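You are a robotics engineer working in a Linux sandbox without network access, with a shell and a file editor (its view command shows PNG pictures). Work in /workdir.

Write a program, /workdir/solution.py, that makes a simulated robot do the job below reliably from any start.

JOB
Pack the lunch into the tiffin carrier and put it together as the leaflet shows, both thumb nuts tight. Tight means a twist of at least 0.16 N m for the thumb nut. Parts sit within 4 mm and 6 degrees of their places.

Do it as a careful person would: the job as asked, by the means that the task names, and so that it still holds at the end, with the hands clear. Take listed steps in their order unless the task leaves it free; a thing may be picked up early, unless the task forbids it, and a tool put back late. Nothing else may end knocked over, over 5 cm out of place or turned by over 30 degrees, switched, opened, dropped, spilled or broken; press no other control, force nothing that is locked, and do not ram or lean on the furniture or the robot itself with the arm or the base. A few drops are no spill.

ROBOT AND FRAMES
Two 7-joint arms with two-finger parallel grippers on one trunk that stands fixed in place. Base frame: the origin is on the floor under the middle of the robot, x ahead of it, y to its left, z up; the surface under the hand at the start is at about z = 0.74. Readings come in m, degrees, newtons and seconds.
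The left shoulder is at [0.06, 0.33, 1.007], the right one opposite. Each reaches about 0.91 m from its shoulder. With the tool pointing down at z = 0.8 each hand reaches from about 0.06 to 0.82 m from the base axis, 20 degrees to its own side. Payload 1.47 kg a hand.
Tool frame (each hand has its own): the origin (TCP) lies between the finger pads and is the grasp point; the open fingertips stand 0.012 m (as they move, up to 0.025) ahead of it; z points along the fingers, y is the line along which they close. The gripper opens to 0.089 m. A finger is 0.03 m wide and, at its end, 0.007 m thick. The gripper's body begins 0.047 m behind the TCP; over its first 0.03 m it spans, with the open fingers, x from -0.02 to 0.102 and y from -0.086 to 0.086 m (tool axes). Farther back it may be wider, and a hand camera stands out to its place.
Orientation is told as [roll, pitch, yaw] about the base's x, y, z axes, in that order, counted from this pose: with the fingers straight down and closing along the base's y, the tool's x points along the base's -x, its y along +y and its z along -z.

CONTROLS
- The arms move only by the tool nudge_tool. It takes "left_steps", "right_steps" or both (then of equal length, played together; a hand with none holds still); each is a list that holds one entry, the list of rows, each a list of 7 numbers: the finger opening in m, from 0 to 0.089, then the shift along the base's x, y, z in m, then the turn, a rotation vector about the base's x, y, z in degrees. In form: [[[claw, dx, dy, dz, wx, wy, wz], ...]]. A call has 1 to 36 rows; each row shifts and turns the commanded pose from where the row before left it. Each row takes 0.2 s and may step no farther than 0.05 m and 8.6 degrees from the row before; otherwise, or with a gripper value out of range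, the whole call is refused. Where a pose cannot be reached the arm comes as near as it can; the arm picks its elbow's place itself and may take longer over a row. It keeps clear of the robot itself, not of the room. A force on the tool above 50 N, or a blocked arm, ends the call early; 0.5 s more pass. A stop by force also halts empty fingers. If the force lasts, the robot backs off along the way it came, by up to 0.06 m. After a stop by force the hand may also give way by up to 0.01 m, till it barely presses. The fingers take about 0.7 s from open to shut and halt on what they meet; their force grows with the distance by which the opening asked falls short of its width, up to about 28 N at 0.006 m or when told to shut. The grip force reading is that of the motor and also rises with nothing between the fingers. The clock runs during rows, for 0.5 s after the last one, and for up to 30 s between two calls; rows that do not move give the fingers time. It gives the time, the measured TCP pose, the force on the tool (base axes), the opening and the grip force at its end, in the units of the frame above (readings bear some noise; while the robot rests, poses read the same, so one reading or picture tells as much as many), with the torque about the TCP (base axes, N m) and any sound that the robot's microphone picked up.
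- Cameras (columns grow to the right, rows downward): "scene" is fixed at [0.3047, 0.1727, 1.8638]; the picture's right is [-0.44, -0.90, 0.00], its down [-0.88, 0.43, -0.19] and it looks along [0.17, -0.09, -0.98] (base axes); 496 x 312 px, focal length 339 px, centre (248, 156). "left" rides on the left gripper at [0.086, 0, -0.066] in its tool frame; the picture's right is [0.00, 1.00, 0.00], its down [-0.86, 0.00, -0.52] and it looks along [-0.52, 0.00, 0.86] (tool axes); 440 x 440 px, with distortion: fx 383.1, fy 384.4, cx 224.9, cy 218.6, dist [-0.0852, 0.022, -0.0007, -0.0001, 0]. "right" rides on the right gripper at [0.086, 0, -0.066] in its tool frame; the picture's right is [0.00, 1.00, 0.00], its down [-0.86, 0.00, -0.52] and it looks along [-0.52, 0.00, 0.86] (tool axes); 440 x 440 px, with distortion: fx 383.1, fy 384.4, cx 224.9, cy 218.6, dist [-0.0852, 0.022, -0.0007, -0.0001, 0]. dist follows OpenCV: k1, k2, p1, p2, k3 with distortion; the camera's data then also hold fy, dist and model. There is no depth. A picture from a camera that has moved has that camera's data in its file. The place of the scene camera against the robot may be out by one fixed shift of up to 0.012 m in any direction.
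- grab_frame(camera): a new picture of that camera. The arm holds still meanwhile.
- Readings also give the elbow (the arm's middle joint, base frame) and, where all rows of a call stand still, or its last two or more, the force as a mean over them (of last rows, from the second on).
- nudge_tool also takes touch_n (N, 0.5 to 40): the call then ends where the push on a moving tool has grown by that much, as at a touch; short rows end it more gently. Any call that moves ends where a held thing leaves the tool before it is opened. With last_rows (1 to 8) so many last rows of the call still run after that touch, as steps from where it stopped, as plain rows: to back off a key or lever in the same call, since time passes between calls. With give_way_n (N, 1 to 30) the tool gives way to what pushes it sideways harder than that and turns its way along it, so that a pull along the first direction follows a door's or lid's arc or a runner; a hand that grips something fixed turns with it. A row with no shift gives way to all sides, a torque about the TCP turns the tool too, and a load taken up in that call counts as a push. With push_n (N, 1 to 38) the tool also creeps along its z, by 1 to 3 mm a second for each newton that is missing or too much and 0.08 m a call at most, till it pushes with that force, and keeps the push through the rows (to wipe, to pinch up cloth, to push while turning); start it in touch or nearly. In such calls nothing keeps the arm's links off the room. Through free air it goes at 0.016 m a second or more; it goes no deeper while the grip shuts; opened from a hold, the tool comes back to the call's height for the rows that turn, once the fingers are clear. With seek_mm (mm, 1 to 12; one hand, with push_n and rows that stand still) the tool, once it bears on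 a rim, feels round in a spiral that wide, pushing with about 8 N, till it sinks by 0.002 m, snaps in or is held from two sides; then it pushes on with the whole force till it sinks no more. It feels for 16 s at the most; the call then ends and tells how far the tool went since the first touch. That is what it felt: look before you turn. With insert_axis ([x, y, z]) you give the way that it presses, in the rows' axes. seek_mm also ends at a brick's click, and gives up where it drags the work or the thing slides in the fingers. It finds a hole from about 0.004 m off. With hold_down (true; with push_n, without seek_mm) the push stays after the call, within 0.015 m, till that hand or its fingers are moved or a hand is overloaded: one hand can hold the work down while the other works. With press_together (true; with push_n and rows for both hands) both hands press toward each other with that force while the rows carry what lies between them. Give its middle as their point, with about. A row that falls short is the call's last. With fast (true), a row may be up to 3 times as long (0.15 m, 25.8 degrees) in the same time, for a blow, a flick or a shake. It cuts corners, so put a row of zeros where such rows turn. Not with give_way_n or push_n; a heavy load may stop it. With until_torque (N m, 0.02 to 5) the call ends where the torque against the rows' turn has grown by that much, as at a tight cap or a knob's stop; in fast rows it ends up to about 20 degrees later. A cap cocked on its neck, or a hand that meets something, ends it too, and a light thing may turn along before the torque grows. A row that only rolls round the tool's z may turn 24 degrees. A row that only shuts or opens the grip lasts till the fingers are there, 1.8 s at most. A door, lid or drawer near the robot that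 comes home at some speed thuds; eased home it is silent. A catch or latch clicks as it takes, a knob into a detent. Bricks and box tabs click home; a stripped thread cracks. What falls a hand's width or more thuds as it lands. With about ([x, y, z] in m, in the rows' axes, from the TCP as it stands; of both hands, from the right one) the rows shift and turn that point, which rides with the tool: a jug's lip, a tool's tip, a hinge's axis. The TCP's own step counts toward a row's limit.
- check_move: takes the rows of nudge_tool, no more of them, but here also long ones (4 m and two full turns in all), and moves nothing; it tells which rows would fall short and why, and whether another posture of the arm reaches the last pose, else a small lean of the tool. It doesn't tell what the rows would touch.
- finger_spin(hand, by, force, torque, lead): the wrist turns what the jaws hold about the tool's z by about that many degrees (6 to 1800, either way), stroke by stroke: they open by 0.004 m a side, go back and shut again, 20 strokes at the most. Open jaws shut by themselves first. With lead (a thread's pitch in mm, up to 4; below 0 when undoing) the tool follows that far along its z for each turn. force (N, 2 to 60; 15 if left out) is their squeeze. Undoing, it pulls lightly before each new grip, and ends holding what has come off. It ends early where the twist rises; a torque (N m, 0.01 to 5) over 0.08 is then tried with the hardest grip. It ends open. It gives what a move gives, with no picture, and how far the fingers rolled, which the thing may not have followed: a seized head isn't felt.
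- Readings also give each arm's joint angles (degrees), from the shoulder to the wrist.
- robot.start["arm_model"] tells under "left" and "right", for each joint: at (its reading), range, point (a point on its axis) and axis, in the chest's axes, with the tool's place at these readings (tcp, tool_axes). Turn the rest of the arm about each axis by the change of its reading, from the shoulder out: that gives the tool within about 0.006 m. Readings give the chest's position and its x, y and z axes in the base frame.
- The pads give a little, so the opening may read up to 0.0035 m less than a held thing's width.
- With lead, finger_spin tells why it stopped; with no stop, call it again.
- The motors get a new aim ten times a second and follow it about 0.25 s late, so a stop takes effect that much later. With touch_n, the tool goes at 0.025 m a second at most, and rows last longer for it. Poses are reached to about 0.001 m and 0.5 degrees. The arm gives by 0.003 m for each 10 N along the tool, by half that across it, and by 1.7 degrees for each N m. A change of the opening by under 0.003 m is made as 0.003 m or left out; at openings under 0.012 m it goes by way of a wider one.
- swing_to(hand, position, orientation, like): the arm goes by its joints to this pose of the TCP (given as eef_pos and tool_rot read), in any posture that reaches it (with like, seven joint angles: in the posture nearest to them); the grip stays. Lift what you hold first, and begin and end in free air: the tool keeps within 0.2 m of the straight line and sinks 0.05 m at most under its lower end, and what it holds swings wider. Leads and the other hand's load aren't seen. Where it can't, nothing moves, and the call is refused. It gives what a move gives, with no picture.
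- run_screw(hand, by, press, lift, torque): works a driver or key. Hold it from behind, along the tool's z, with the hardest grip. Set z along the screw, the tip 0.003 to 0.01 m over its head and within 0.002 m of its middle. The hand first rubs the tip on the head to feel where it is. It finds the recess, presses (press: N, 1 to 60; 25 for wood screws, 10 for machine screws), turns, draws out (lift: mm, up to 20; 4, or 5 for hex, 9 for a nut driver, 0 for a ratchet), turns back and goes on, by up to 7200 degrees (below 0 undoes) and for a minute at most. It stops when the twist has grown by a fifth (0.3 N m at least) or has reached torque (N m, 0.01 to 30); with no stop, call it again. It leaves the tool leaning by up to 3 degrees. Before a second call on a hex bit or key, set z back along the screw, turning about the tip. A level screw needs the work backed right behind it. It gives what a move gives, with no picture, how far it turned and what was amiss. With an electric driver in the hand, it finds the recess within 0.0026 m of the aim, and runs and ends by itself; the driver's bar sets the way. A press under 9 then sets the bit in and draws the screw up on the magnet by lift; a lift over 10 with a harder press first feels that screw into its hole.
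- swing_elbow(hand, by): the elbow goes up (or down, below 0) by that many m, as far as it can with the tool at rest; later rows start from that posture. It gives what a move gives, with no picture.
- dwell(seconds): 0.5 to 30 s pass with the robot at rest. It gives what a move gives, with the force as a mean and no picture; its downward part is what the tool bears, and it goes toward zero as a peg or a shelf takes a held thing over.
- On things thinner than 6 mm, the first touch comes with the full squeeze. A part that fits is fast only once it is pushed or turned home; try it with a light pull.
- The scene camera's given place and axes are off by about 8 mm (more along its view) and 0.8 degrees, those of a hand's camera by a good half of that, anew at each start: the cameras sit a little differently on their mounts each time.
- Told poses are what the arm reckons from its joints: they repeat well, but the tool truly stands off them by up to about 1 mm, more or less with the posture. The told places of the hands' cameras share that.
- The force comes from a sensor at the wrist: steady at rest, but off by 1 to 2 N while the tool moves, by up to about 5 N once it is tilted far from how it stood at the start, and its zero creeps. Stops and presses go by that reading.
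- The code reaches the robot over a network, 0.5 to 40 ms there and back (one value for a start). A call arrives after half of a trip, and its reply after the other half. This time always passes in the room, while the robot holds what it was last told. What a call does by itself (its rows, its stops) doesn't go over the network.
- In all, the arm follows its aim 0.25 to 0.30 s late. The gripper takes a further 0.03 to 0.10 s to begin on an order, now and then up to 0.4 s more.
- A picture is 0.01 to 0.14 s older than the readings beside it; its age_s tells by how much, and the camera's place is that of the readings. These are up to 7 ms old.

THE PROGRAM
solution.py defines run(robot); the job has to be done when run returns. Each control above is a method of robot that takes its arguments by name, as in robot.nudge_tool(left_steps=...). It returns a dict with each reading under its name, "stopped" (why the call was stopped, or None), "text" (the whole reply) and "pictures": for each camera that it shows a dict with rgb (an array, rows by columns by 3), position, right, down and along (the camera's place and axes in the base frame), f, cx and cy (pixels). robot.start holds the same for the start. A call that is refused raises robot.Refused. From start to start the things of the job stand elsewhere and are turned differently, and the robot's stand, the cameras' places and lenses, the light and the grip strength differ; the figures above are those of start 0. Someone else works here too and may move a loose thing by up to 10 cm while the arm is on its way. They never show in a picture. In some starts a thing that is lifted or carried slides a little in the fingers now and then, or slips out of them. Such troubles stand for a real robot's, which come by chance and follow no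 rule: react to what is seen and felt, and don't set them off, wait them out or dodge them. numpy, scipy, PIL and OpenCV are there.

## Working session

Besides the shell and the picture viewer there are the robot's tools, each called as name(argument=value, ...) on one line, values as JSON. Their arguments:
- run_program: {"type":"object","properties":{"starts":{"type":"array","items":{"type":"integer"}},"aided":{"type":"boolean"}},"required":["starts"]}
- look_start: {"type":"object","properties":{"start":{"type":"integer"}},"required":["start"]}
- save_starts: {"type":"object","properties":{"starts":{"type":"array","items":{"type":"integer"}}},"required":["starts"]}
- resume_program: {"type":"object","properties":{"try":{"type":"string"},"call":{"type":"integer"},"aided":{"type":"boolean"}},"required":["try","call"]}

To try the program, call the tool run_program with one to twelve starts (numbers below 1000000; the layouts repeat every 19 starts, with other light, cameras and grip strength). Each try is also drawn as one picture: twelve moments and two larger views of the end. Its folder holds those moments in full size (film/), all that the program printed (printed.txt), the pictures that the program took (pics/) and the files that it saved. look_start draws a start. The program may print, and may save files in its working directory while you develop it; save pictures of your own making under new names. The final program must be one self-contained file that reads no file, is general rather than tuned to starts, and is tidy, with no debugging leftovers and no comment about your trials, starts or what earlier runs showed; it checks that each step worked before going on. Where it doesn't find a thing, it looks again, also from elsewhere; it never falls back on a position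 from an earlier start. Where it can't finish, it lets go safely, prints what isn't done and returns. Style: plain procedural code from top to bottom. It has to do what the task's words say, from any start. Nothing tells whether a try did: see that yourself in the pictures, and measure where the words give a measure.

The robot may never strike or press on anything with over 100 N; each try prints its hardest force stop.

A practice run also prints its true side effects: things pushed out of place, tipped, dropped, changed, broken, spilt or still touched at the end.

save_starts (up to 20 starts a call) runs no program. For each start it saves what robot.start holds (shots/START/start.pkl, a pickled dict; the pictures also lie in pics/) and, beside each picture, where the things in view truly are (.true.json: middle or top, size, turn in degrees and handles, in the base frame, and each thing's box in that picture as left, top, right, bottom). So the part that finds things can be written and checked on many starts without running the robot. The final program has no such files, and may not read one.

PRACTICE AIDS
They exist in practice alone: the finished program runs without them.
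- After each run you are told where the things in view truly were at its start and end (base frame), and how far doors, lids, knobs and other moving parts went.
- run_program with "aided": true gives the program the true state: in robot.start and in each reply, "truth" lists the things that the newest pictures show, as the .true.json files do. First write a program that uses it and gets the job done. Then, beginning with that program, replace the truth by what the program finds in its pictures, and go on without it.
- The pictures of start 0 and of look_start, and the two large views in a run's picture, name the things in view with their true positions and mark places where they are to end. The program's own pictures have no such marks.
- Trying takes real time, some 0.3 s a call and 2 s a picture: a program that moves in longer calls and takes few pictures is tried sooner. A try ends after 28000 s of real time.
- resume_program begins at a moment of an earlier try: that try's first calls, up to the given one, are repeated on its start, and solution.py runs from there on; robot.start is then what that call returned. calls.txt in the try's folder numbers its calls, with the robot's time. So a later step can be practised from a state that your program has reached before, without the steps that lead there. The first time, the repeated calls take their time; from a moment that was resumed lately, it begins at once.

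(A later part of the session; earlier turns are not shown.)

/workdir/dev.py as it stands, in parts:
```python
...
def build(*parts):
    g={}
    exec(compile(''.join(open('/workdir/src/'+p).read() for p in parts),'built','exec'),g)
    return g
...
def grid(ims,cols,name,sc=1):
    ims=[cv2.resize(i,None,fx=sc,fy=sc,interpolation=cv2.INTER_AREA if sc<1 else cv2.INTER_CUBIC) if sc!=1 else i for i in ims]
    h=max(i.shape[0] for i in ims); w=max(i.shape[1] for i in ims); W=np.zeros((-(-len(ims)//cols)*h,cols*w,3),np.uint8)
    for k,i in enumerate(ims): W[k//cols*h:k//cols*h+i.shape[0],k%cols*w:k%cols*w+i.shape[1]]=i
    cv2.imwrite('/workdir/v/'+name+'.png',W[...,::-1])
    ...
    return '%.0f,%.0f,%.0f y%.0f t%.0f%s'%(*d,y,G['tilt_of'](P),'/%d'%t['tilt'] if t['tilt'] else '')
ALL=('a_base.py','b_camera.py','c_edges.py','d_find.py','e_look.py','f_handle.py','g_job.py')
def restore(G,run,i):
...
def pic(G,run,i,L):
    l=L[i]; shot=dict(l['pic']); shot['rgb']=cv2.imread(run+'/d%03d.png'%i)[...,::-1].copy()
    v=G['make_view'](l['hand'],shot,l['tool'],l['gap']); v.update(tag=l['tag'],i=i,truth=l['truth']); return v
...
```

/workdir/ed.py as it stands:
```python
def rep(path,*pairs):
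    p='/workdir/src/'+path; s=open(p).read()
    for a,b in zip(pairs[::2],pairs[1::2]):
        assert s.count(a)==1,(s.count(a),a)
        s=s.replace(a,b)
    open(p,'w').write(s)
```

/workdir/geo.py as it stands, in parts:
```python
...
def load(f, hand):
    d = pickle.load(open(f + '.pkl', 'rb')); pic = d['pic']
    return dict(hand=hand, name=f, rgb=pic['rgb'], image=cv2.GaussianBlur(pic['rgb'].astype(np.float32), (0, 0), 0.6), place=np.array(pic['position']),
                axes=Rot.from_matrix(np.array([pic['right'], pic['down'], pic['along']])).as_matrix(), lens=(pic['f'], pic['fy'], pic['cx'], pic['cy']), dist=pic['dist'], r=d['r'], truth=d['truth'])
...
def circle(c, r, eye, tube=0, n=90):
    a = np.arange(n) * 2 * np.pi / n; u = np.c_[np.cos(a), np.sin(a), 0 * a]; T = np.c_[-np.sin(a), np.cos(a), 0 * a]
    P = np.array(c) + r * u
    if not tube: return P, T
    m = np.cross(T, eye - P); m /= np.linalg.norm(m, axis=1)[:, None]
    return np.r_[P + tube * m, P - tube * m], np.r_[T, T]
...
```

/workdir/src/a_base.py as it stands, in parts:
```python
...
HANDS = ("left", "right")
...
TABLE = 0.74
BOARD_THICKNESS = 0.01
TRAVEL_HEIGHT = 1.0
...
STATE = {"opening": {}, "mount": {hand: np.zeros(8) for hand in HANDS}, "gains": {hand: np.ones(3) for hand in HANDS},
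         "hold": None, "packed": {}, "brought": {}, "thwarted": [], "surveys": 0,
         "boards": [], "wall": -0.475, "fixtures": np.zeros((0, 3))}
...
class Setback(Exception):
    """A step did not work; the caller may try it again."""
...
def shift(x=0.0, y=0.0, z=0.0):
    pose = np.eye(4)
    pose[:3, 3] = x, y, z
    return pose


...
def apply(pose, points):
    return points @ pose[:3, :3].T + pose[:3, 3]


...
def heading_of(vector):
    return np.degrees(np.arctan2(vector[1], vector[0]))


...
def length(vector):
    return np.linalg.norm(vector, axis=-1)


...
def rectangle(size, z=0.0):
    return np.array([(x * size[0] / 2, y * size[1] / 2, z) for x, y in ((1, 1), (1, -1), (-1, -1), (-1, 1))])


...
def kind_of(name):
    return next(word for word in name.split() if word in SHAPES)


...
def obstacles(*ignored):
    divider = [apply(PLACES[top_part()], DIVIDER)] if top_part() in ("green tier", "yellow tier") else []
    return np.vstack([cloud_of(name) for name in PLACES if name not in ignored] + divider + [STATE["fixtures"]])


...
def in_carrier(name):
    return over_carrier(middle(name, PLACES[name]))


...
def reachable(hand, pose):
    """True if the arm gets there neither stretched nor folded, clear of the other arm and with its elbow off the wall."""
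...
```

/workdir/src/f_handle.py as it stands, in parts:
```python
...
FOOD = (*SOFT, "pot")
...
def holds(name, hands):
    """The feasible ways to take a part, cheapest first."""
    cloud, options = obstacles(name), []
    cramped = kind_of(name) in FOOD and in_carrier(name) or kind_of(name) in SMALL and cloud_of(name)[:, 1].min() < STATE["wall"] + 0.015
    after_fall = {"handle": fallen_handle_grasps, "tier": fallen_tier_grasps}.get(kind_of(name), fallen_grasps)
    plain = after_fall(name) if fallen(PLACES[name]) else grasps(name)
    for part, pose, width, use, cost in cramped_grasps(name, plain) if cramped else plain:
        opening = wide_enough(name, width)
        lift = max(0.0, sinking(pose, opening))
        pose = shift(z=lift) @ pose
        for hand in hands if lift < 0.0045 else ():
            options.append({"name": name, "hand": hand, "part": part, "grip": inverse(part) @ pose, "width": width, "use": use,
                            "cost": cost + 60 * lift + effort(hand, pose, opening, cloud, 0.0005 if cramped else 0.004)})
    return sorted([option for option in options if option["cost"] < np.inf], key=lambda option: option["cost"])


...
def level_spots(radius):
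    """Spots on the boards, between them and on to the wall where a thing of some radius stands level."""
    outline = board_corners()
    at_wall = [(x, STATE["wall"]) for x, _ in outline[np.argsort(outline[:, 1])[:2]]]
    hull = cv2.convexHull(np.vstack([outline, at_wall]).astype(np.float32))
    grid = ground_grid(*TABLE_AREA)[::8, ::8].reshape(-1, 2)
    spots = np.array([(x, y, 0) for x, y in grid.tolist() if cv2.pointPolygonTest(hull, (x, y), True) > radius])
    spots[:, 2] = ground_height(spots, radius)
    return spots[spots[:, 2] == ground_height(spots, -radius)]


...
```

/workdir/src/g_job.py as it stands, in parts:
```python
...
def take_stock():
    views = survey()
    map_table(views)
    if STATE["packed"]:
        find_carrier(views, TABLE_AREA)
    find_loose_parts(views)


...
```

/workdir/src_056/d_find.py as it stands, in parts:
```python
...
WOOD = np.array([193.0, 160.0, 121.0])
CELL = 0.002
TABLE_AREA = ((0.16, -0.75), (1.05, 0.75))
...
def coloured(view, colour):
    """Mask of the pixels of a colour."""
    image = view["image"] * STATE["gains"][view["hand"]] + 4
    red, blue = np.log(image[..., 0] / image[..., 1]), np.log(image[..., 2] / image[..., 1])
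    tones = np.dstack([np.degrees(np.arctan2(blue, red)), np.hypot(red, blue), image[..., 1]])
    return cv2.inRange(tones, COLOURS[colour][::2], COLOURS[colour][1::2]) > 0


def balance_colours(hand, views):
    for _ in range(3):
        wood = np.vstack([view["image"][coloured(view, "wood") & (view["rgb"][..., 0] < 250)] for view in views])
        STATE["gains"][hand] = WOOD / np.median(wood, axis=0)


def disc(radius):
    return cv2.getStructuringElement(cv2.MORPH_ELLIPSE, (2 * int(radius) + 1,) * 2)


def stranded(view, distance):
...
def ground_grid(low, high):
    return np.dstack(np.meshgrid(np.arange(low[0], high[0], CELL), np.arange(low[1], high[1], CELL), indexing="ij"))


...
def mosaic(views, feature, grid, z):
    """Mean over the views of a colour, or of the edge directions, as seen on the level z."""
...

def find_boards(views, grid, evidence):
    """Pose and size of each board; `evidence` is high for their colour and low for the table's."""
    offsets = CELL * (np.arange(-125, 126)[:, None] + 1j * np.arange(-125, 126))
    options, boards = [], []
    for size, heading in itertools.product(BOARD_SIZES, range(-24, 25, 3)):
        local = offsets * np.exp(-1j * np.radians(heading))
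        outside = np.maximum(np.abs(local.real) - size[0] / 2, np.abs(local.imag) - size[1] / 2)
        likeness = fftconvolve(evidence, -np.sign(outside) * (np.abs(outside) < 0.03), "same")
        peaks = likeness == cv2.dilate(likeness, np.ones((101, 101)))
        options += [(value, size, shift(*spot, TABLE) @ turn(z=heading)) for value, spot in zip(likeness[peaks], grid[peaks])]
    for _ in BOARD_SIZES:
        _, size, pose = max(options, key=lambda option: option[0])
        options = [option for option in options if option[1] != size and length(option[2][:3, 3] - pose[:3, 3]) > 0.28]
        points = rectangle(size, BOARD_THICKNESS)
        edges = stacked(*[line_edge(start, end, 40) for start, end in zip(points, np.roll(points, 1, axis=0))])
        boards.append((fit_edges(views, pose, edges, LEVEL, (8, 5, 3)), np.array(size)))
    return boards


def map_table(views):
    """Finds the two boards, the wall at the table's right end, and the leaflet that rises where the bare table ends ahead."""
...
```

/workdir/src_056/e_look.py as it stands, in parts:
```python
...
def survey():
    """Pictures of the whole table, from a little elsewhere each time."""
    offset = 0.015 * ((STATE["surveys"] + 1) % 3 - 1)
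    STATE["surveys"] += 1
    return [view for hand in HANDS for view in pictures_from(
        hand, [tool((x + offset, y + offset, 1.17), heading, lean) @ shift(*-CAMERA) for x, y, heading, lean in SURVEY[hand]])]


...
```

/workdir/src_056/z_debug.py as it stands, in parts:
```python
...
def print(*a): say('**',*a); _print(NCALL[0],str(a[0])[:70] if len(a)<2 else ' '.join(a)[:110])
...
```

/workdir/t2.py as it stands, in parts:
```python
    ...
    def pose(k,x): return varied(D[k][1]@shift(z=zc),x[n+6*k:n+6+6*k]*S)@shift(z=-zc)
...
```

View /workdir/v/a.png

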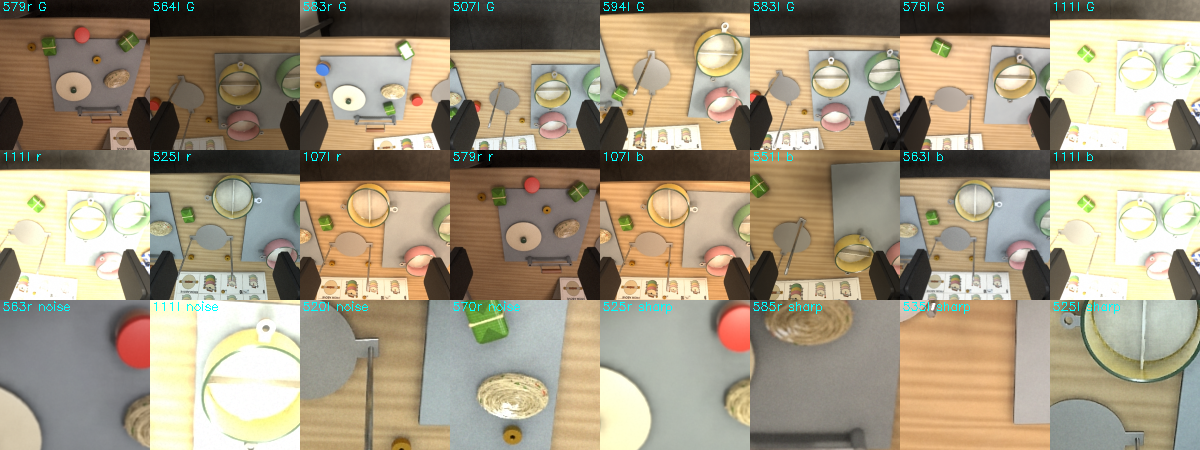

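```bash
cd /workdir; cat > /tmp/e.py <<'E'
import sys; sys.path.insert(0,'/workdir')
from ed import rep
rep('d_find.py','''    """Mask of the pixels of a colour."""
    image = view["image"] * STATE["gains"][view["hand"]] + 4
''','''    """Mask of the pixels of a colour. Overexposed red and green are made up from the blue, as they would be on wood."""
    image, clipped = view["image"] * STATE["gains"][view["hand"]] + 4, view["image"] > 251
    image = np.maximum(image, (clipped & ~clipped[..., 2:]) * image[..., 2:] * WOOD / WOOD[2])
''',
'''def balance_colours(hand, views):
    for _ in range(3):
        wood = np.vstack([view["image"][coloured(view, "wood") & (view["rgb"][..., 0] < 250)] for view in views])
        STATE["gains"][hand] = WOOD / np.median(wood, axis=0)
''','''def balance_colours(hand, views):
    """Sets a camera's gains by the table, which at first is taken to be the warmer part of all that is light."""
    pixels = np.vstack([view["image"][view["free"] > 0] for view in views])
    light = pixels[(pixels[:, 1] > 0.6 * np.percentile(pixels[:, 1], 75)) & (pixels[:, 0] < 250)]
    warmth = light[:, 0] / (light[:, 2] + 4)
    STATE["gains"][hand] = WOOD / np.median(light[warmth > np.percentile(warmth, 65)], axis=0)
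    for _ in range(3):
        wood = np.vstack([view["image"][coloured(view, "wood") & (view["rgb"][..., 0] < 250)] for view in views])
        STATE["gains"][hand] = WOOD / np.median(wood, axis=0)
''')
E
python /tmp/e.py; cat > t60.py <<'E'
from dev import *
G=build(*ALL); globals().update({k:v for k,v in G.items() if k not in('grid',)})
ims=[]
for run in ('061_start107','061_start111','049_start79'):
    run='/workdir/runs/'+run; L=pickle.load(open(run+'/log.pkl','rb'))
    V=[pic(G,run,i,L) for i in range(13)]
    for h in HANDS: balance_colours(h,[v for v in V if v['hand']==h])
    print(STATE['gains']); print('was',[(p[:2,3].round(3),round(heading_of(p[:3,0])),s) for p,s in pickle.loads(L[14]['state'])[0]['boards']])
    map_table(V); print('now',[(p[:2,3].round(3),round(heading_of(p[:3,0])),s) for p,s in STATE['boards']],STATE['wall'])
    g=ground_grid(*TABLE_AREA); w=mosaic(V,'wood',g,TABLE); gr=mosaic(V,'grey',g,TABLE+.01)
    m=(np.dstack([w,gr,gr])*255).astype(np.uint8)
    for p,s in STATE['boards']: cv2.polylines(m,[((apply(p,rectangle(s))[:,:2]-TABLE_AREA[0])/CELL)[:,::-1].astype(np.int32)],True,(255,255,0))
    for x,y,z in STATE['fixtures']:
        if z==TABLE: cv2.circle(m,(int((y+.75)/CELL),int((x-.16)/CELL)),2,(255,255,255),-1)
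    ims.append(m[::-1,::-1])
grid(ims,2,'a',0.7)
E
python t60.py
```

```text
{'left': array([0.92278824, 1.05005637, 1.25237832]), 'right': array([1.01873314, 1.02914795, 1.11869925])}
was [(array([ 0.584, -0.104]), 0, array([0.3, 0.3])), (array([ 0.561, -0.619]), -2, array([0.34, 0.3 ]))]
now [(array([ 0.584, -0.104]), 0, array([0.3, 0.3])), (array([0.581, 0.451]), -1, array([0.34, 0.3 ]))] -0.48199999999999976
{'left': array([1.5961647 , 1.40292928, 1.20197175]), 'right': array([1.09206843, 1.08706653, 1.14142128])}
was [(array([ 0.599, -0.257]), 0, array([0.3, 0.3])), (array([ 1.017, -0.058]), -9, array([0.34, 0.3 ]))]
now [(array([ 0.599, -0.257]), 0, array([0.3, 0.3])), (array([ 1.017, -0.058]), -9, array([0.34, 0.3 ]))] -0.6199999999999999
{'left': array([0.84381773, 0.87295122, 0.95105184]), 'right': array([0.93673473, 0.94403524, 1.03261414])}
was [(array([ 0.443, -0.157]), 0, array([0.3, 0.3])), (array([0.428, 0.423]), 2, array([0.34, 0.3 ]))]
now [(array([ 0.443, -0.157]), 0, array([0.3, 0.3])), (array([0.428, 0.424]), 2, array([0.34, 0.3 ]))] -0.5279999999999998
```

View /workdir/v/a.png

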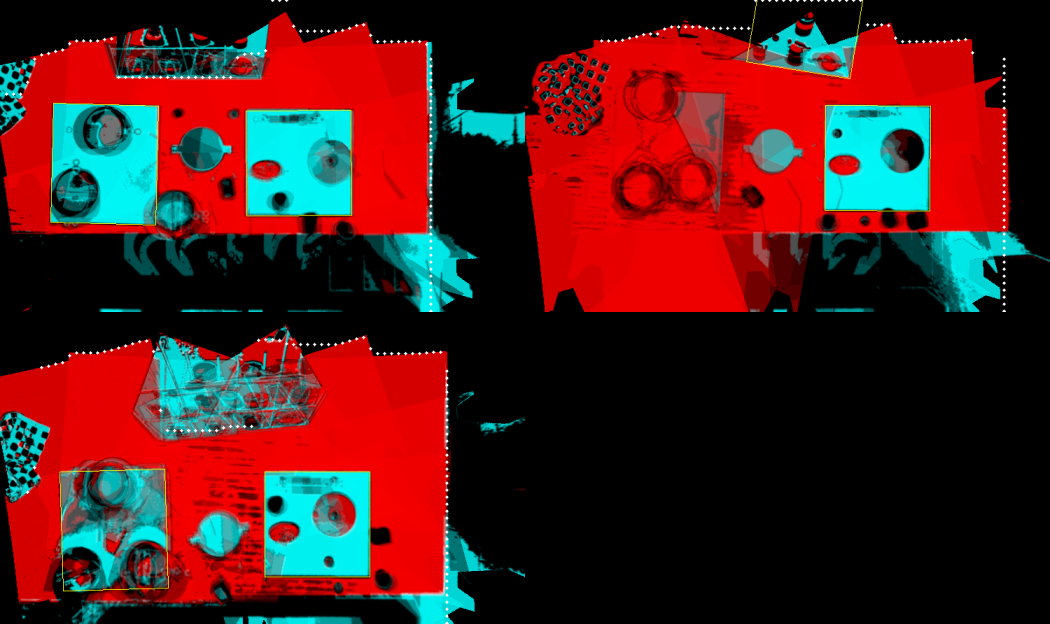

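```bash
cd /workdir; cat > /tmp/e.py <<'E'
import sys; sys.path.insert(0,'/workdir')
from ed import rep
rep('d_find.py','''    image, clipped = view["image"] * STATE["gains"][view["hand"]] + 4, view["image"] > 251
    image = np.maximum(image, (clipped & ~clipped[..., 2:]) * image[..., 2:] * WOOD / WOOD[2])
''','''    image, clipped = view["image"] * STATE["gains"][view["hand"]] + 4, (view["image"] > 251) & (view["image"][..., 2:] < 225)
    image = np.maximum(image, clipped * image[..., 2:] * WOOD / WOOD[2])
''',
'''    light = pixels[(pixels[:, 1] > 0.6 * np.percentile(pixels[:, 1], 75)) & (pixels[:, 0] < 250)]
    warmth = light[:, 0] / (light[:, 2] + 4)
    STATE["gains"][hand] = WOOD / np.median(light[warmth > np.percentile(warmth, 65)], axis=0)
    for _ in range(3):
        wood = np.vstack([view["image"][coloured(view, "wood") & (view["rgb"][..., 0] < 250)] for view in views])
        STATE["gains"][hand] = WOOD / np.median(wood, axis=0)
''','''    light = pixels[pixels[:, 1] > 0.72 * np.percentile(pixels[:, 1], 75)]
    warmth = light[:, 0] / (light[:, 2] + 4)
    wood = np.median(light[warmth > np.percentile(warmth, 60)], axis=0)
    for _ in range(4):
        STATE["gains"][hand] = np.where(wood > 251, 0.95 * WOOD[2] / wood[2], WOOD / wood)
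        wood = np.median(np.vstack([view["image"][coloured(view, "wood")] for view in views]), axis=0)
''',
'''        likeness = fftconvolve(evidence, -np.sign(outside) * (np.abs(outside) < 0.03), "same")
''','''        border = -np.sign(outside) * (np.abs(outside) < 0.03)
        likeness = fftconvolve(evidence, border / np.abs(border).sum(), "same")
''',
'''        _, size, pose = max(options, key=lambda option: option[0])
''','''        likeness, size, pose = max(options, key=lambda option: option[0])
        print(likeness)
''')
E
python /tmp/e.py; python t60.py
```

```text
{'left': array([0.90201914, 1.02561334, 1.21885425]), 'right': array([1.01741121, 1.02778393, 1.11700478])}
was [(array([ 0.584, -0.104]), 0, array([0.3, 0.3])), (array([ 0.561, -0.619]), -2, array([0.34, 0.3 ]))]
0.7832321228271315
0.7027455265352384
now [(array([ 0.584, -0.104]), 0, array([0.3, 0.3])), (array([0.581, 0.451]), -1, array([0.34, 0.3 ]))] -0.48199999999999976
{'left': array([0.56194692, 0.56194692, 0.59152307]), 'right': array([1.09143593, 1.0863561 , 1.14045022])}
was [(array([ 0.599, -0.257]), 0, array([0.3, 0.3])), (array([ 1.017, -0.058]), -9, array([0.34, 0.3 ]))]
0.7969115063492117
0.3625953279750155
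now [(array([ 0.599, -0.257]), 0, array([0.3, 0.3])), (array([0.624, 0.347]), -4, array([0.34, 0.3 ]))] -0.6319999999999999
{'left': array([0.68613171, 0.67466647, 0.7222439 ]), 'right': array([0.92469081, 0.93023578, 1.01196308])}
was [(array([ 0.443, -0.157]), 0, array([0.3, 0.3])), (array([0.428, 0.423]), 2, array([0.34, 0.3 ]))]
0.7968563909507899
0.49752398123634745
now [(array([ 0.443, -0.157]), 0, array([0.3, 0.3])), (array([0.43 , 0.425]), 1, array([0.34, 0.3 ]))] -0.5279999999999998
```

View /workdir/v/a.png

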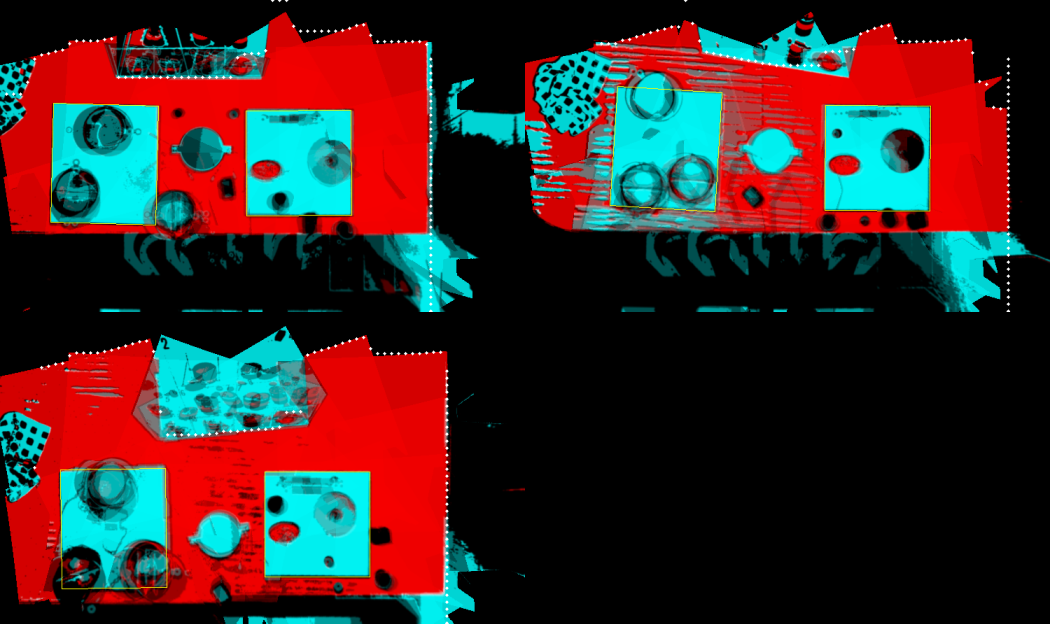

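```bash
cd /workdir; cat > /tmp/e.py <<'E'
import sys; sys.path.insert(0,'/workdir')
from ed import rep
rep('d_find.py','''def find_boards(views, grid, evidence):
    """Pose and size of each board; `evidence` is high for their colour and low for the table's."""
''','''def find_boards(views):
    """Finds the two grey boards that lie side by side on the wooden table."""
    grid = ground_grid(*TABLE_AREA)
    evidence = mosaic(views, "grey", grid, TABLE + BOARD_THICKNESS) - mosaic(views, "wood", grid, TABLE)
''',
'''        likeness, size, pose = max(options, key=lambda option: option[0])
        print(likeness)
        options = [option for option in options if option[1] != size and length(option[2][:3, 3] - pose[:3, 3]) > 0.28]
''','''        likeness, size, pose = max(options, key=lambda option: option[0], default=(0.0, None, None))
        if likeness < 0.2:
            raise Setback("the boards are not seen")
        options = [option for option in options if option[1] != size and abs((option[2] - pose)[0, 3]) < 0.28 < abs((option[2] - pose)[1, 3])]
''',
'''np.array(size)))
    return boards
''','''np.array(size)))
    STATE["boards"] = boards
''',
'''    grid = ground_grid(*TABLE_AREA)
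    wood = mosaic(views, "wood", grid, TABLE)
    STATE["boards"] = find_boards(views, grid, mosaic(views, "grey", grid, TABLE + BOARD_THICKNESS) - wood)
''','''    find_boards(views)
    grid = ground_grid(*TABLE_AREA)
    wood = mosaic(views, "wood", grid, TABLE)
''')
rep('g_job.py','''    views = survey()
    map_table(views)
    if STATE''','''    views = survey()
    find_boards(views)
    if STATE''')
rep('f_handle.py','''        for hand in hands if lift < 0.0045 else ():
            options.append({''','''        for hand in hands if lift < 0.0045 else ():
            if on_rods and not reachable(hand, shift(z=max(0.0, TRAVEL_HEIGHT - pose[2, 3])) @ pose):
                continue
            options.append({''',
'''    cloud, options = obstacles(name), []
''','''    cloud, on_rods, options = obstacles(name), kind_of(name) not in FOOD and in_carrier(name), []
''')
E
python /tmp/e.py; cat t_sur.py | head -30; cat > t63.py <<'E'
"""boards, wall and gains over all logged first surveys"""
from dev import *
G=build(*ALL); globals().update({k:v for k,v in G.items() if k not in('grid',)})
seen=set(); runs=sorted(glob.glob('/workdir/runs/0[3-6]*'))[::-1]; n=0
for run in runs:
    s=int(run.split('start')[1])
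    if s in seen or s%2!=int(sys.argv[1]) or not os.path.exists(run+'/log.pkl'): continue
    L=pickle.load(open(run+'/log.pkl','rb'))
    if len(L)<22 or L[0]['tag']!='survey' or L[12]['tag']!='survey' or 'state' not in L[14]: continue
    seen.add(s); st=pickle.loads(L[14]['state'])[0]; V=[pic(G,run,i,L) for i in range(13)]
    for h in HANDS: balance_colours(h,[v for v in V if v['hand']==h])
    map_table(V); n+=1
    dg=max(np.abs(STATE['gains'][h]/st['gains'][h]-1).max() for h in HANDS); db=max(min(length((p-q)[:2,3]) for q,_ in st['boards']) for p,_ in STATE['boards'])
    if dg>0.02 or db>0.002 or abs(STATE['wall']-st['wall'])>0.005: print(s,round(dg,3),round(db,3),round(STATE['wall'],3),round(st['wall'],3))
print(n,'checked')
E
(timeout 550 python t63.py 0 & timeout 550 python t63.py 1; wait); ./mk.sh src/z_debug.py
```

```text
"""Regression of surveys against the truth: python t_sur.py PART NPARTS [glob]"""
from dev import *
G=build(*ALL[:5]); globals().update({k:v for k,v in G.items() if not k.startswith('__') and k not in('grid',)}); G['look_closer']=lambda *a:False
jobs=[]
for run in sorted(sum([glob.glob('runs/'+g) for g in (sys.argv[3:] or ['01[67]_*','023_*'])],[])):
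    if not os.path.exists(run+'/log.pkl'): continue
    L=pickle.load(open(run+'/log.pkl','rb')); starts=[i for i,l in enumerate(L) if l['tag']=='survey' and (i==0 or L[i-1]['tag']!='survey') and i+14<len(L)]
    jobs+=[(run,L,i) for i in (starts[:1] if not run.startswith('runs/023') else starts[:5])]
for run,L,i in jobs[int(sys.argv[1])::int(sys.argv[2])]:
    j=next(k for k in range(i+13,len(L)) if L[k]['tag'] not in('cal','survey')); s,p=pickle.loads(L[j]['state']); STATE.update(s); PLACES.clear(); PLACES.update({k:v for k,v in p.items() if k in s['packed'] or k=='frame' and s['packed']})
    V=[pic(G,run,k,L) for k in range(i,i+13)]; T=[t for v in V for t in v['truth']]; find_loose_parts(V); o=[]
    for n in SEARCH_ORDER:
        if n in s['packed'] or n=='frame' and s['packed']: continue
        if n not in PLACES: o.append(n+' missing'); continue
        c=middle(n,PLACES[n]); t=min([t for t in T if NAMES.get(t['name'])==sort_of(n)] or [None],key=lambda t:t and length(c-t['centre']))
        if t is None: o.append(n+' phantom'); continue
        y=0 if kind_of(n) in ROUND or t['tilt']>45 else (heading_of(PLACES[n][:3,0])-t['yaw']+90)%180-90
        if length(c-t['centre'])>.005 or abs(y)>6 or abs(tilt_of(PLACES[n])-t['tilt'])>12: o.append('%s %s y%.0f t%.0f/%d'%(n,((c-t['centre'])*1e3).round(),y,tilt_of(PLACES[n]),t['tilt']))
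    print(run[5:],i,*o,flush=True)
111 0.626 0.564 -0.632 -0.62
107 0.276 0.555 -0.482 -0.75
89 0.07 0.007 -0.62 -0.632
91 0.026 0.0 -0.536 -0.536
79 0.244 0.003 -0.528 -0.528
57 0.025 0.0 -0.584 -0.584
25 checked
106 0.048 0.0 -0.626 -0.624
90 0.021 0.014 -0.632 -0.632
84 0.032 0.0 -0.482 -0.482
80 0.044 0.0 -0.528 -0.528
58 0.044 0.001 -0.674 -0.674
44 0.037 0.01 -0.584 -0.582
28 checked
2182 solution.py
```

```bash
cd /workdir; cat > /tmp/e.py <<'E'
import sys; sys.path.insert(0,'/workdir')
from ed import rep
rep('d_find.py','''np.where(wood > 251, 0.95 * WOOD[2] / wood[2], WOOD / wood)''','''WOOD / np.maximum(wood, (wood > 251) * 1.05 * wood[2] * WOOD / WOOD[2])''')
E
python /tmp/e.py; cat > t64.py <<'E'
from dev import *
G=build(*ALL); globals().update({k:v for k,v in G.items() if k not in('grid',)})
for run in ('056_start89','056_start90','032_start44','047_start58','049_start80','049_start79'):
    run='/workdir/runs/'+run; L=pickle.load(open(run+'/log.pkl','rb')); j=next(k for k in range(len(L)) if L[k]['tag'] not in('cal','survey'))
    st=pickle.loads(L[j]['state'])[0]; STATE['mount']=st['mount']; V=[pic(G,run,i,L) for i in range(13)]
    for h in HANDS: balance_colours(h,[v for v in V if v['hand']==h])
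    map_table(V); T={t['name']:t['centre'] for v in V for t in v['truth'] if 'board' in t['name']}
    e=lambda B:[min(((p[:2,3]-c[:2])*1e3 for c in T.values()),key=length).round() for p,_ in B]
    print(run[-2:],[(STATE['gains'][h]/st['gains'][h]).round(2) for h in HANDS],'old',e(st['boards']),'new',e(STATE['boards']),round(STATE['wall'],3))
E
python t64.py;  ./mk.sh src/z_debug.py
```

```text
89 [array([1., 1., 1.]), array([1., 1., 1.])] old [array([ 1., -0.]), array([ 1., -0.])] new [array([ 1., -0.]), array([ 1., -0.])] -0.632
90 [array([1., 1., 1.]), array([0.98, 0.98, 0.97])] old [array([ 0., -0.]), array([0., 0.])] new [array([ 0., -0.]), array([0., 0.])] -0.632
44 [array([1., 1., 1.]), array([1., 1., 1.])] old [array([0., 0.]), array([-1.,  1.])] new [array([0., 0.]), array([-1.,  1.])] -0.582
58 [array([1.  , 1.  , 0.99]), array([0.97, 0.97, 0.96])] old [array([ 1., -0.]), array([-0.,  1.])] new [array([ 1., -0.]), array([-0.,  1.])] -0.684
80 [array([1., 1., 1.]), array([0.97, 0.96, 0.96])] old [array([-0.,  1.]), array([-1.,  0.])] new [array([-0.,  1.]), array([-1.,  0.])] -0.532
79 [array([0.81, 0.77, 0.76]), array([0.99, 0.99, 0.98])] old [array([-1.,  1.]), array([-2.,  2.])] new [array([-1.,  1.]), array([-2.,  2.])] -0.53
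2182 solution.py
```

run_program(starts=[107,111,579,564,525,585,79,551], aided=true)

```text
start 107: the program ran to its end; ended at 2101 s after 1452 calls; force stops 0; side effects: none; picture: runs/067_start107/film.png
truly, at the start (base frame, m): tiffin frame middle [0.625, 0.17, 0.838], turned -90.0 degrees; green tier middle [0.504, 0.528, 0.776], turned 179.0 degrees; yellow tier middle [0.448, 0.25, 0.771], turned -91.0 degrees; pink tier middle [0.682, 0.446, 0.776], turned 89.0 degrees; sticky rice parcel middle [0.42, -0.143, 0.76], turned 94.0 degrees; dressing pot middle [0.485, -0.052, 0.765], turned 104.0 degrees; sticky rice parcel middle [0.519, 0.096, 0.754], turned -81.0 degrees; peanut pot middle [0.407, -0.235, 0.755], turned -101.0 degrees; noodle salad helping middle [0.57, -0.015, 0.765], turned 90.0 degrees; tiffin lid middle [0.593, -0.2, 0.764], turned 73.0 degrees; carrying handle middle [0.715, -0.08, 0.788], turned 90.0 degrees; thumb nut middle [0.728, 0.235, 0.747], turned 124.0 degrees; thumb nut middle [0.727, 0.076, 0.747], turned -152.0 degrees; lunch board middle [0.59, -0.11, 0.745], turned -90.0 degrees; tier board middle [0.582, 0.449, 0.745], turned -91.0 degrees
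truly, at the end (base frame, m): tiffin frame middle [0.528, -0.044, 0.848], turned -108.0 degrees; green tier middle [0.528, -0.044, 0.781], turned 71.0 degrees; yellow tier middle [0.528, -0.044, 0.829], turned -109.0 degrees; pink tier middle [0.528, -0.044, 0.877], turned 71.0 degrees; tiffin lid middle [0.528, -0.044, 0.911], turned 102.0 degrees; carrying handle middle [0.528, -0.044, 0.931], turned 71.0 degrees; thumb nut middle [0.504, -0.117, 0.94], turned 66.0 degrees; thumb nut middle [0.552, 0.029, 0.94], turned -179.0 degrees; tier board middle [0.582, 0.449, 0.745], turned -91.0 degrees
1447 The carrier is packed and both nuts are tight.

start 111: the program ran to its end; ended at 2067 s after 1404 calls; force stops 0; side effects: none; picture: runs/067_start111/film.png
truly, at the start (base frame, m): tiffin frame middle [0.618, 0.043, 0.838], turned -94.0 degrees; green tier middle [0.518, 0.406, 0.776], turned 178.0 degrees; yellow tier middle [0.539, 0.265, 0.776], turned 177.0 degrees; pink tier middle [0.767, 0.376, 0.776], turned 35.0 degrees; sticky rice parcel middle [0.424, -0.364, 0.759], turned -166.0 degrees; dressing pot middle [0.433, -0.286, 0.761], turned 7.0 degrees; sticky rice parcel middle [0.49, 0.092, 0.754], turned -47.0 degrees; peanut pot middle [0.424, -0.118, 0.755], turned -114.0 degrees; noodle salad helping middle [0.58, -0.163, 0.765], turned 89.0 degrees; tiffin lid middle [0.618, -0.328, 0.764], turned 89.0 degrees; carrying handle middle [0.724, -0.23, 0.788], turned 89.0 degrees; thumb nut middle [0.421, -0.22, 0.747], turned 24.0 degrees; thumb nut middle [0.668, -0.141, 0.757], turned 68.0 degrees; lunch board middle [0.599, -0.258, 0.745], turned -91.0 degrees; tier board middle [0.623, 0.338, 0.745], turned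 -93.0 degrees
truly, at the end (base frame, m): tiffin frame middle [0.527, 0.001, 0.838], turned -92.0 degrees; green tier middle [0.527, 0.001, 0.771], turned 87.0 degrees; yellow tier middle [0.528, 0.002, 0.819], turned 88.0 degrees; pink tier middle [0.527, 0.002, 0.867], turned 88.0 degrees; tiffin lid middle [0.528, 0.003, 0.901], turned 115.0 degrees; carrying handle middle [0.527, 0.002, 0.921], turned 88.0 degrees; thumb nut middle [0.53, 0.078, 0.93], turned 29.0 degrees; thumb nut middle [0.524, -0.076, 0.93], turned 46.0 degrees
153 Setback: not found: pink tier.
1399 The carrier is packed and both nuts are tight.

start 579: the program ran to its end; ended at 1894 s after 1323 calls; force stops 0; side effects: none; picture: runs/067_start579/film.png
truly, at the start (base frame, m): tiffin frame middle [0.647, 0.009, 0.838], turned 156.0 degrees; green tier middle [0.508, 0.359, 0.776], turned -167.0 degrees; yellow tier middle [0.544, 0.209, 0.776], turned -167.0 degrees; pink tier middle [0.735, 0.397, 0.776], turned -64.0 degrees; sticky rice parcel middle [0.443, -0.172, 0.764], turned -135.0 degrees; dressing pot middle [0.429, -0.305, 0.762], turned -118.0 degrees; sticky rice parcel middle [0.457, -0.398, 0.764], turned 94.0 degrees; peanut pot middle [0.44, -0.084, 0.755], turned -108.0 degrees; noodle salad helping middle [0.57, -0.185, 0.765], turned -61.0 degrees; tiffin lid middle [0.61, -0.33, 0.764], turned 90.0 degrees; carrying handle middle [0.715, -0.23, 0.788], turned 90.0 degrees; thumb nut middle [0.502, -0.257, 0.757], turned 180.0 degrees; thumb nut middle [0.464, -0.456, 0.747], turned 37.0 degrees; lunch board middle [0.59, -0.26, 0.745], turned -90.0 degrees; tier board middle [0.604, 0.303, 0.745], turned -77.0 degrees
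truly, at the end (base frame, m): tiffin frame middle [0.526, 0.02, 0.838], turned 97.0 degrees; green tier middle [0.526, 0.019, 0.771], turned 96.0 degrees; yellow tier middle [0.527, 0.02, 0.819], turned 96.0 degrees; pink tier middle [0.526, 0.02, 0.867], turned -83.0 degrees; tiffin lid middle [0.526, 0.02, 0.901], turned 124.0 degrees; carrying handle middle [0.526, 0.02, 0.921], turned 96.0 degrees; thumb nut middle [0.518, 0.096, 0.93], turned -177.0 degrees; thumb nut middle [0.535, -0.057, 0.93], turned 61.0 degrees
1318 The carrier is packed and both nuts are tight.

start 564: the program ran to its end; ended at 1995 s after 1354 calls; force stops 0; side effects: none; picture: runs/067_start564/film.png
truly, at the start (base frame, m): tiffin frame middle [0.639, 0.05, 0.838], turned -176.0 degrees; green tier middle [0.541, 0.409, 0.776], turned 4.0 degrees; yellow tier middle [0.567, 0.231, 0.776], turned -180.0 degrees; pink tier middle [0.761, 0.254, 0.776], turned 72.0 degrees; sticky rice parcel middle [0.466, -0.137, 0.76], turned -57.0 degrees; dressing pot middle [0.665, -0.071, 0.755], turned 48.0 degrees; sticky rice parcel middle [0.703, -0.174, 0.764], turned -70.0 degrees; peanut pot middle [0.524, -0.397, 0.765], turned 0.0 degrees; noodle salad helping middle [0.62, -0.165, 0.765], turned 90.0 degrees; tiffin lid middle [0.66, -0.33, 0.764], turned 90.0 degrees; carrying handle middle [0.765, -0.23, 0.788], turned 90.0 degrees; thumb nut middle [0.603, -0.442, 0.747], turned 121.0 degrees; thumb nut middle [0.759, 0.12, 0.747], turned -180.0 degrees; tier board middle [0.647, 0.308, 0.745], turned -90.0 degrees
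truly, at the end (base frame, m): tiffin frame middle [0.56, 0.017, 0.838], turned -86.0 degrees; green tier middle [0.559, 0.017, 0.771], turned -86.0 degrees; yellow tier middle [0.56, 0.018, 0.819], turned 94.0 degrees; pink tier middle [0.56, 0.018, 0.867], turned -86.0 degrees; tiffin lid middle [0.56, 0.019, 0.901], turned 125.0 degrees; carrying handle middle [0.56, 0.018, 0.921], turned 95.0 degrees; thumb nut middle [0.565, -0.059, 0.93], turned 145.0 degrees; thumb nut middle [0.554, 0.094, 0.93], turned 153.0 degrees
615 Setback: the pink tier slipped out of the fingers.
1349 The carrier is packed and both nuts are tight.

start 525: the program ran to its end; ended at 2182 s after 1534 calls; force stops 0; side effects: none; picture: runs/067_start525/film.png
truly, at the start (base frame, m): tiffin frame middle [0.625, 0.17, 0.838], turned -90.0 degrees; green tier middle [0.504, 0.527, 0.776], turned 179.0 degrees; yellow tier middle [0.448, 0.25, 0.771], turned -91.0 degrees; pink tier middle [0.682, 0.446, 0.776], turned 89.0 degrees; sticky rice parcel middle [0.42, -0.143, 0.76], turned 94.0 degrees; dressing pot middle [0.485, -0.052, 0.765], turned 104.0 degrees; sticky rice parcel middle [0.519, 0.096, 0.754], turned -81.0 degrees; peanut pot middle [0.407, -0.235, 0.755], turned -101.0 degrees; noodle salad helping middle [0.57, -0.015, 0.765], turned 90.0 degrees; tiffin lid middle [0.593, -0.2, 0.764], turned 73.0 degrees; carrying handle middle [0.715, -0.08, 0.788], turned 90.0 degrees; thumb nut middle [0.728, 0.235, 0.747], turned 124.0 degrees; thumb nut middle [0.727, 0.076, 0.747], turned -152.0 degrees; lunch board middle [0.59, -0.11, 0.745], turned -90.0 degrees; tier board middle [0.582, 0.448, 0.745], turned -91.0 degrees
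truly, at the end (base frame, m): tiffin frame middle [0.529, -0.044, 0.848], turned -107.0 degrees; green tier middle [0.528, -0.043, 0.781], turned 73.0 degrees; yellow tier middle [0.528, -0.043, 0.829], turned -107.0 degrees; pink tier middle [0.528, -0.044, 0.877], turned 73.0 degrees; tiffin lid middle [0.527, -0.043, 0.911], turned 101.0 degrees; carrying handle middle [0.528, -0.044, 0.931], turned 73.0 degrees; thumb nut middle [0.506, -0.118, 0.94], turned 65.0 degrees; thumb nut middle [0.551, 0.03, 0.94], turned 154.0 degrees; tier board middle [0.582, 0.448, 0.745], turned -91.0 degrees
1529 The carrier is packed and both nuts are tight.

start 585: the program ran to its end; ended at 2285 s after 1627 calls; force stops 0; side effects: none; picture: runs/067_start585/film.png
truly, at the start (base frame, m): tiffin frame middle [0.502, 0.143, 0.838], turned 86.0 degrees; green tier middle [0.32, 0.508, 0.776], turned -157.0 degrees; yellow tier middle [0.308, 0.134, 0.766], turned 91.0 degrees; pink tier middle [0.638, 0.45, 0.774], turned 48.0 degrees; sticky rice parcel middle [0.339, -0.288, 0.764], turned 107.0 degrees; dressing pot middle [0.258, -0.023, 0.755], turned 9.0 degrees; sticky rice parcel middle [0.62, -0.094, 0.754], turned 175.0 degrees; peanut pot middle [0.262, -0.237, 0.755], turned -93.0 degrees; noodle salad helping middle [0.416, -0.109, 0.765], turned -89.0 degrees; tiffin lid middle [0.46, -0.23, 0.764], turned 90.0 degrees; carrying handle middle [0.565, -0.13, 0.788], turned 90.0 degrees; thumb nut middle [0.544, 0.272, 0.757], turned -55.0 degrees; thumb nut middle [0.441, 0.014, 0.747], turned 36.0 degrees; tier board middle [0.45, 0.4, 0.745], turned -90.0 degrees; lunch board middle [0.44, -0.16, 0.745], turned -90.0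 degrees; tiffin leaflet middle [0.782, 0.082, 0.873], turned -93.0 degrees
truly, at the end (base frame, m): tiffin frame middle [0.483, 0.129, 0.838], turned 123.0 degrees; green tier middle [0.482, 0.128, 0.771], turned 123.0 degrees; yellow tier middle [0.483, 0.13, 0.819], turned 123.0 degrees; pink tier middle [0.482, 0.128, 0.867], turned -57.0 degrees; tiffin lid middle [0.482, 0.128, 0.901], turned 114.0 degrees; carrying handle middle [0.483, 0.128, 0.921], turned 123.0 degrees; thumb nut middle [0.441, 0.194, 0.93], turned -99.0 degrees; thumb nut middle [0.524, 0.064, 0.93], turned 117.0 degrees; tier board middle [0.45, 0.4, 0.745], turned -90.0 degrees
869 Setback: the lid slipped out of the fingers.
1137 Setback: the nut 1 slipped out of the fingers.
1622 The carrier is packed and both nuts are tight.

start 79: the program ran to its end; ended at 2178 s after 1598 calls; force stops 0; side effects: none; picture: runs/067_start79/film.png
truly, at the start (base frame, m): tiffin frame middle [0.416, 0.119, 0.838], turned -79.0 degrees; green tier middle [0.326, 0.511, 0.776], turned -159.0 degrees; yellow tier middle [0.343, 0.323, 0.776], turned -90.0 degrees; pink tier middle [0.562, 0.433, 0.776], turned 111.0 degrees; sticky rice parcel middle [0.414, -0.335, 0.759], turned 6.0 degrees; dressing pot middle [0.5, -0.038, 0.765], turned 138.0 degrees; sticky rice parcel middle [0.267, 0.111, 0.754], turned 126.0 degrees; peanut pot middle [0.293, -0.344, 0.755], turned 97.0 degrees; noodle salad helping middle [0.42, -0.065, 0.765], turned 90.0 degrees; tiffin lid middle [0.469, -0.208, 0.764], turned 1.0 degrees; carrying handle middle [0.565, -0.13, 0.788], turned 90.0 degrees; thumb nut middle [0.261, -0.22, 0.747], turned 165.0 degrees; thumb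 nut middle [0.336, -0.192, 0.757], turned 68.0 degrees; tier board middle [0.44, 0.416, 0.745], turned -89.0 degrees; lunch board middle [0.44, -0.16, 0.745], turned -90.0 degrees
truly, at the end (base frame, m): tiffin frame middle [0.416, 0.119, 0.838], turned -81.0 degrees; green tier middle [0.415, 0.119, 0.771], turned 99.0 degrees; yellow tier middle [0.416, 0.119, 0.819], turned -82.0 degrees; pink tier middle [0.415, 0.119, 0.867], turned 99.0 degrees; tiffin lid middle [0.415, 0.12, 0.901], turned 24.0 degrees; carrying handle middle [0.415, 0.119, 0.921], turned 99.0 degrees; thumb nut middle [0.427, 0.043, 0.93], turned 89.0 degrees; thumb nut middle [0.404, 0.195, 0.93], turned 91.0 degrees; tier board middle [0.44, 0.416, 0.745], turned -89.0 degrees
917 Setback: the nut 1 slipped out of the fingers.
1078 Setback: the nut 1 slipped out of the fingers.
1593 The carrier is packed and both nuts are tight.

start 551: the program ran to its end; ended at 2312 s after 1669 calls; force stops 0; side effects: none; picture: runs/067_start551/film.png
truly, at the start (base frame, m): tiffin frame middle [0.596, 0.069, 0.838], turned -32.0 degrees; green tier middle [0.408, 0.451, 0.776], turned -153.0 degrees; yellow tier middle [0.634, 0.271, 0.776], turned -11.0 degrees; pink tier middle [0.657, 0.457, 0.776], turned 14.0 degrees; sticky rice parcel middle [0.423, -0.163, 0.764], turned 107.0 degrees; dressing pot middle [0.395, -0.271, 0.765], turned -109.0 degrees; sticky rice parcel middle [0.42, 0.003, 0.754], turned 122.0 degrees; peanut pot middle [0.39, -0.391, 0.76], turned 72.0 degrees; noodle salad helping middle [0.523, -0.135, 0.765], turned 87.0 degrees; tiffin lid middle [0.554, -0.302, 0.764], turned 87.0 degrees; carrying handle middle [0.665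, -0.208, 0.788], turned 87.0 degrees; thumb nut middle [0.748, -0.041, 0.747], turned 174.0 degrees; thumb nut middle [0.584, -0.137, 0.757], turned 162.0 degrees; tier board middle [0.532, 0.354, 0.745], turned -86.0 degrees; lunch board middle [0.538, -0.231, 0.745], turned -93.0 degrees
truly, at the end (base frame, m): tiffin frame middle [0.56, 0.038, 0.838], turned -79.0 degrees; green tier middle [0.56, 0.038, 0.771], turned 101.0 degrees; yellow tier middle [0.56, 0.039, 0.819], turned -79.0 degrees; pink tier middle [0.559, 0.038, 0.867], turned -79.0 degrees; tiffin lid middle [0.559, 0.038, 0.901], turned 128.0 degrees; carrying handle middle [0.559, 0.039, 0.921], turned -79.0 degrees; thumb nut middle [0.574, -0.037, 0.93], turned 154.0 degrees; thumb nut middle [0.545, 0.114, 0.93], turned 174.0 degrees; tier board middle [0.532, 0.354, 0.745], turned -86.0 degrees
552 Setback: the blue pot slipped out of the fingers.
904 Setback: the handle slipped out of the fingers.
1664 The carrier is packed and both nuts are tight.
```

```bash
cd /workdir && cat mk.sh && ./mk.sh && wc solution.py && (python -m pyflakes solution.py || true) && grep -n "#" solution.py | head -100
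```

```text
#!/bin/bash
cd /workdir; cat src/a_base.py src/b_camera.py src/c_edges.py src/d_find.py src/e_look.py src/f_handle.py src/g_job.py "$@" > solution.py; python -m py_compile solution.py && wc -l solution.py
2079 solution.py
  2079  12979 101866 solution.py
17:ACROSS = {"left": 0.17, "right": 0.28}  # how far a hand may cross to the side of the other one, which is parked there
28:SEATS = {  # the parts in the leaflet's order, with the height of each one's underside over that of the frame
46:# ---------------------------------------------------------------- geometry
111:# ---------------------------------------------------------------- shapes
177:# ---------------------------------------------------------------- room to move in
252:    if hand == "right" and joints[5] < 5 and (turn(z=-joints[0]) @ pose)[1, 2] > 0.05:  # a straight wrist then swings the elbow out
257:# ---------------------------------------------------------------- moving
371:    if STATE["hold"] and STATE["hold"]["name"] == "frame":  # held by one rod, it would roll between the fingers in a quick swing
407:# ---------------------------------------------------------------- pictures
466:# ---------------------------------------------------------------- fitting parts to edges
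530:FALLEN_EDGES = {  # what shows of a part that has fallen over, where that is something else
538:HELD_EDGES = {  # what the camera sees of a part that is in its own hand
735:# ---------------------------------------------------------------- finding things
741:COLOURS = {  # ranges of hue, saturation and brightness
822:MARKS = {  # what shows from above in a ring round a part's middle: feature, height, inner and outer radius, weight
846:FALLEN = {"nut": (90, 180), "tier": (22, 90, 165), "lid": (20,)}  # tilts in which a part may lie after a fall
949:    greens = np.float32((1, 0) if over_carrier(spot) else (0.4, 0.6))  # the paler green is also that of a tier
1003:    if kind_of(name) == "nut":  # looks much the same upside down
1088:    levels = (floor, floor - 0.06) if name == "handle" else (floor,)  # its wooden bar lies low once it has fallen over
1106:# ---------------------------------------------------------------- looking round
1108:SURVEY = {  # places of the camera over the table: x, y, heading, lean
1244:# ---------------------------------------------------------------- taking and putting down
1250:GRIPS = {  # spots held (x, y, z, heading; the part's axes), how far behind them the TCP stands, width, squeeze
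1256:SLANTS = {  # leans and rolls of the tool with which a part can go straight into the carrier
1258:PLAY = {  # how a held part may shift and turn, in the tool's axes
1262:HANGING_LENGTH = 0.163  # of a tier under the ear by which it is held
1263:LAYING_ARC = np.radians(np.linspace(80, 36, 8))  # how steep the line from the table to that ear is while the tier is laid over
1264:SOFT_GRIP = 1.5  # N
1603:    tipping = min(tilt_of(part), TIPPING_LEAN + 30)  # any farther, and the camera would meet the table
1631:# ---------------------------------------------------------------- putting parts in
1638:PARCEL_ROLL = shift(z=0.0165) @ turn(x=7) @ shift(z=-0.014)  # lets the camera's strut pass the rod
1639:SNUG, TIGHT, FIRM = 0.06, 0.18, 0.23  # N m
1641:NUT_FLIP = shift(z=0.018) @ turn(x=180)  # turns a nut over and leaves its wheel in place
1837:    weights = (1, 1, 0.3 if kind_of(name) == "nut" and miss[2, 3] > 0 else 1.6)  # a high nut has yet to be run down
1942:# ---------------------------------------------------------------- making room
2021:# ---------------------------------------------------------------- the job
python3.13: No module named pyflakes
```

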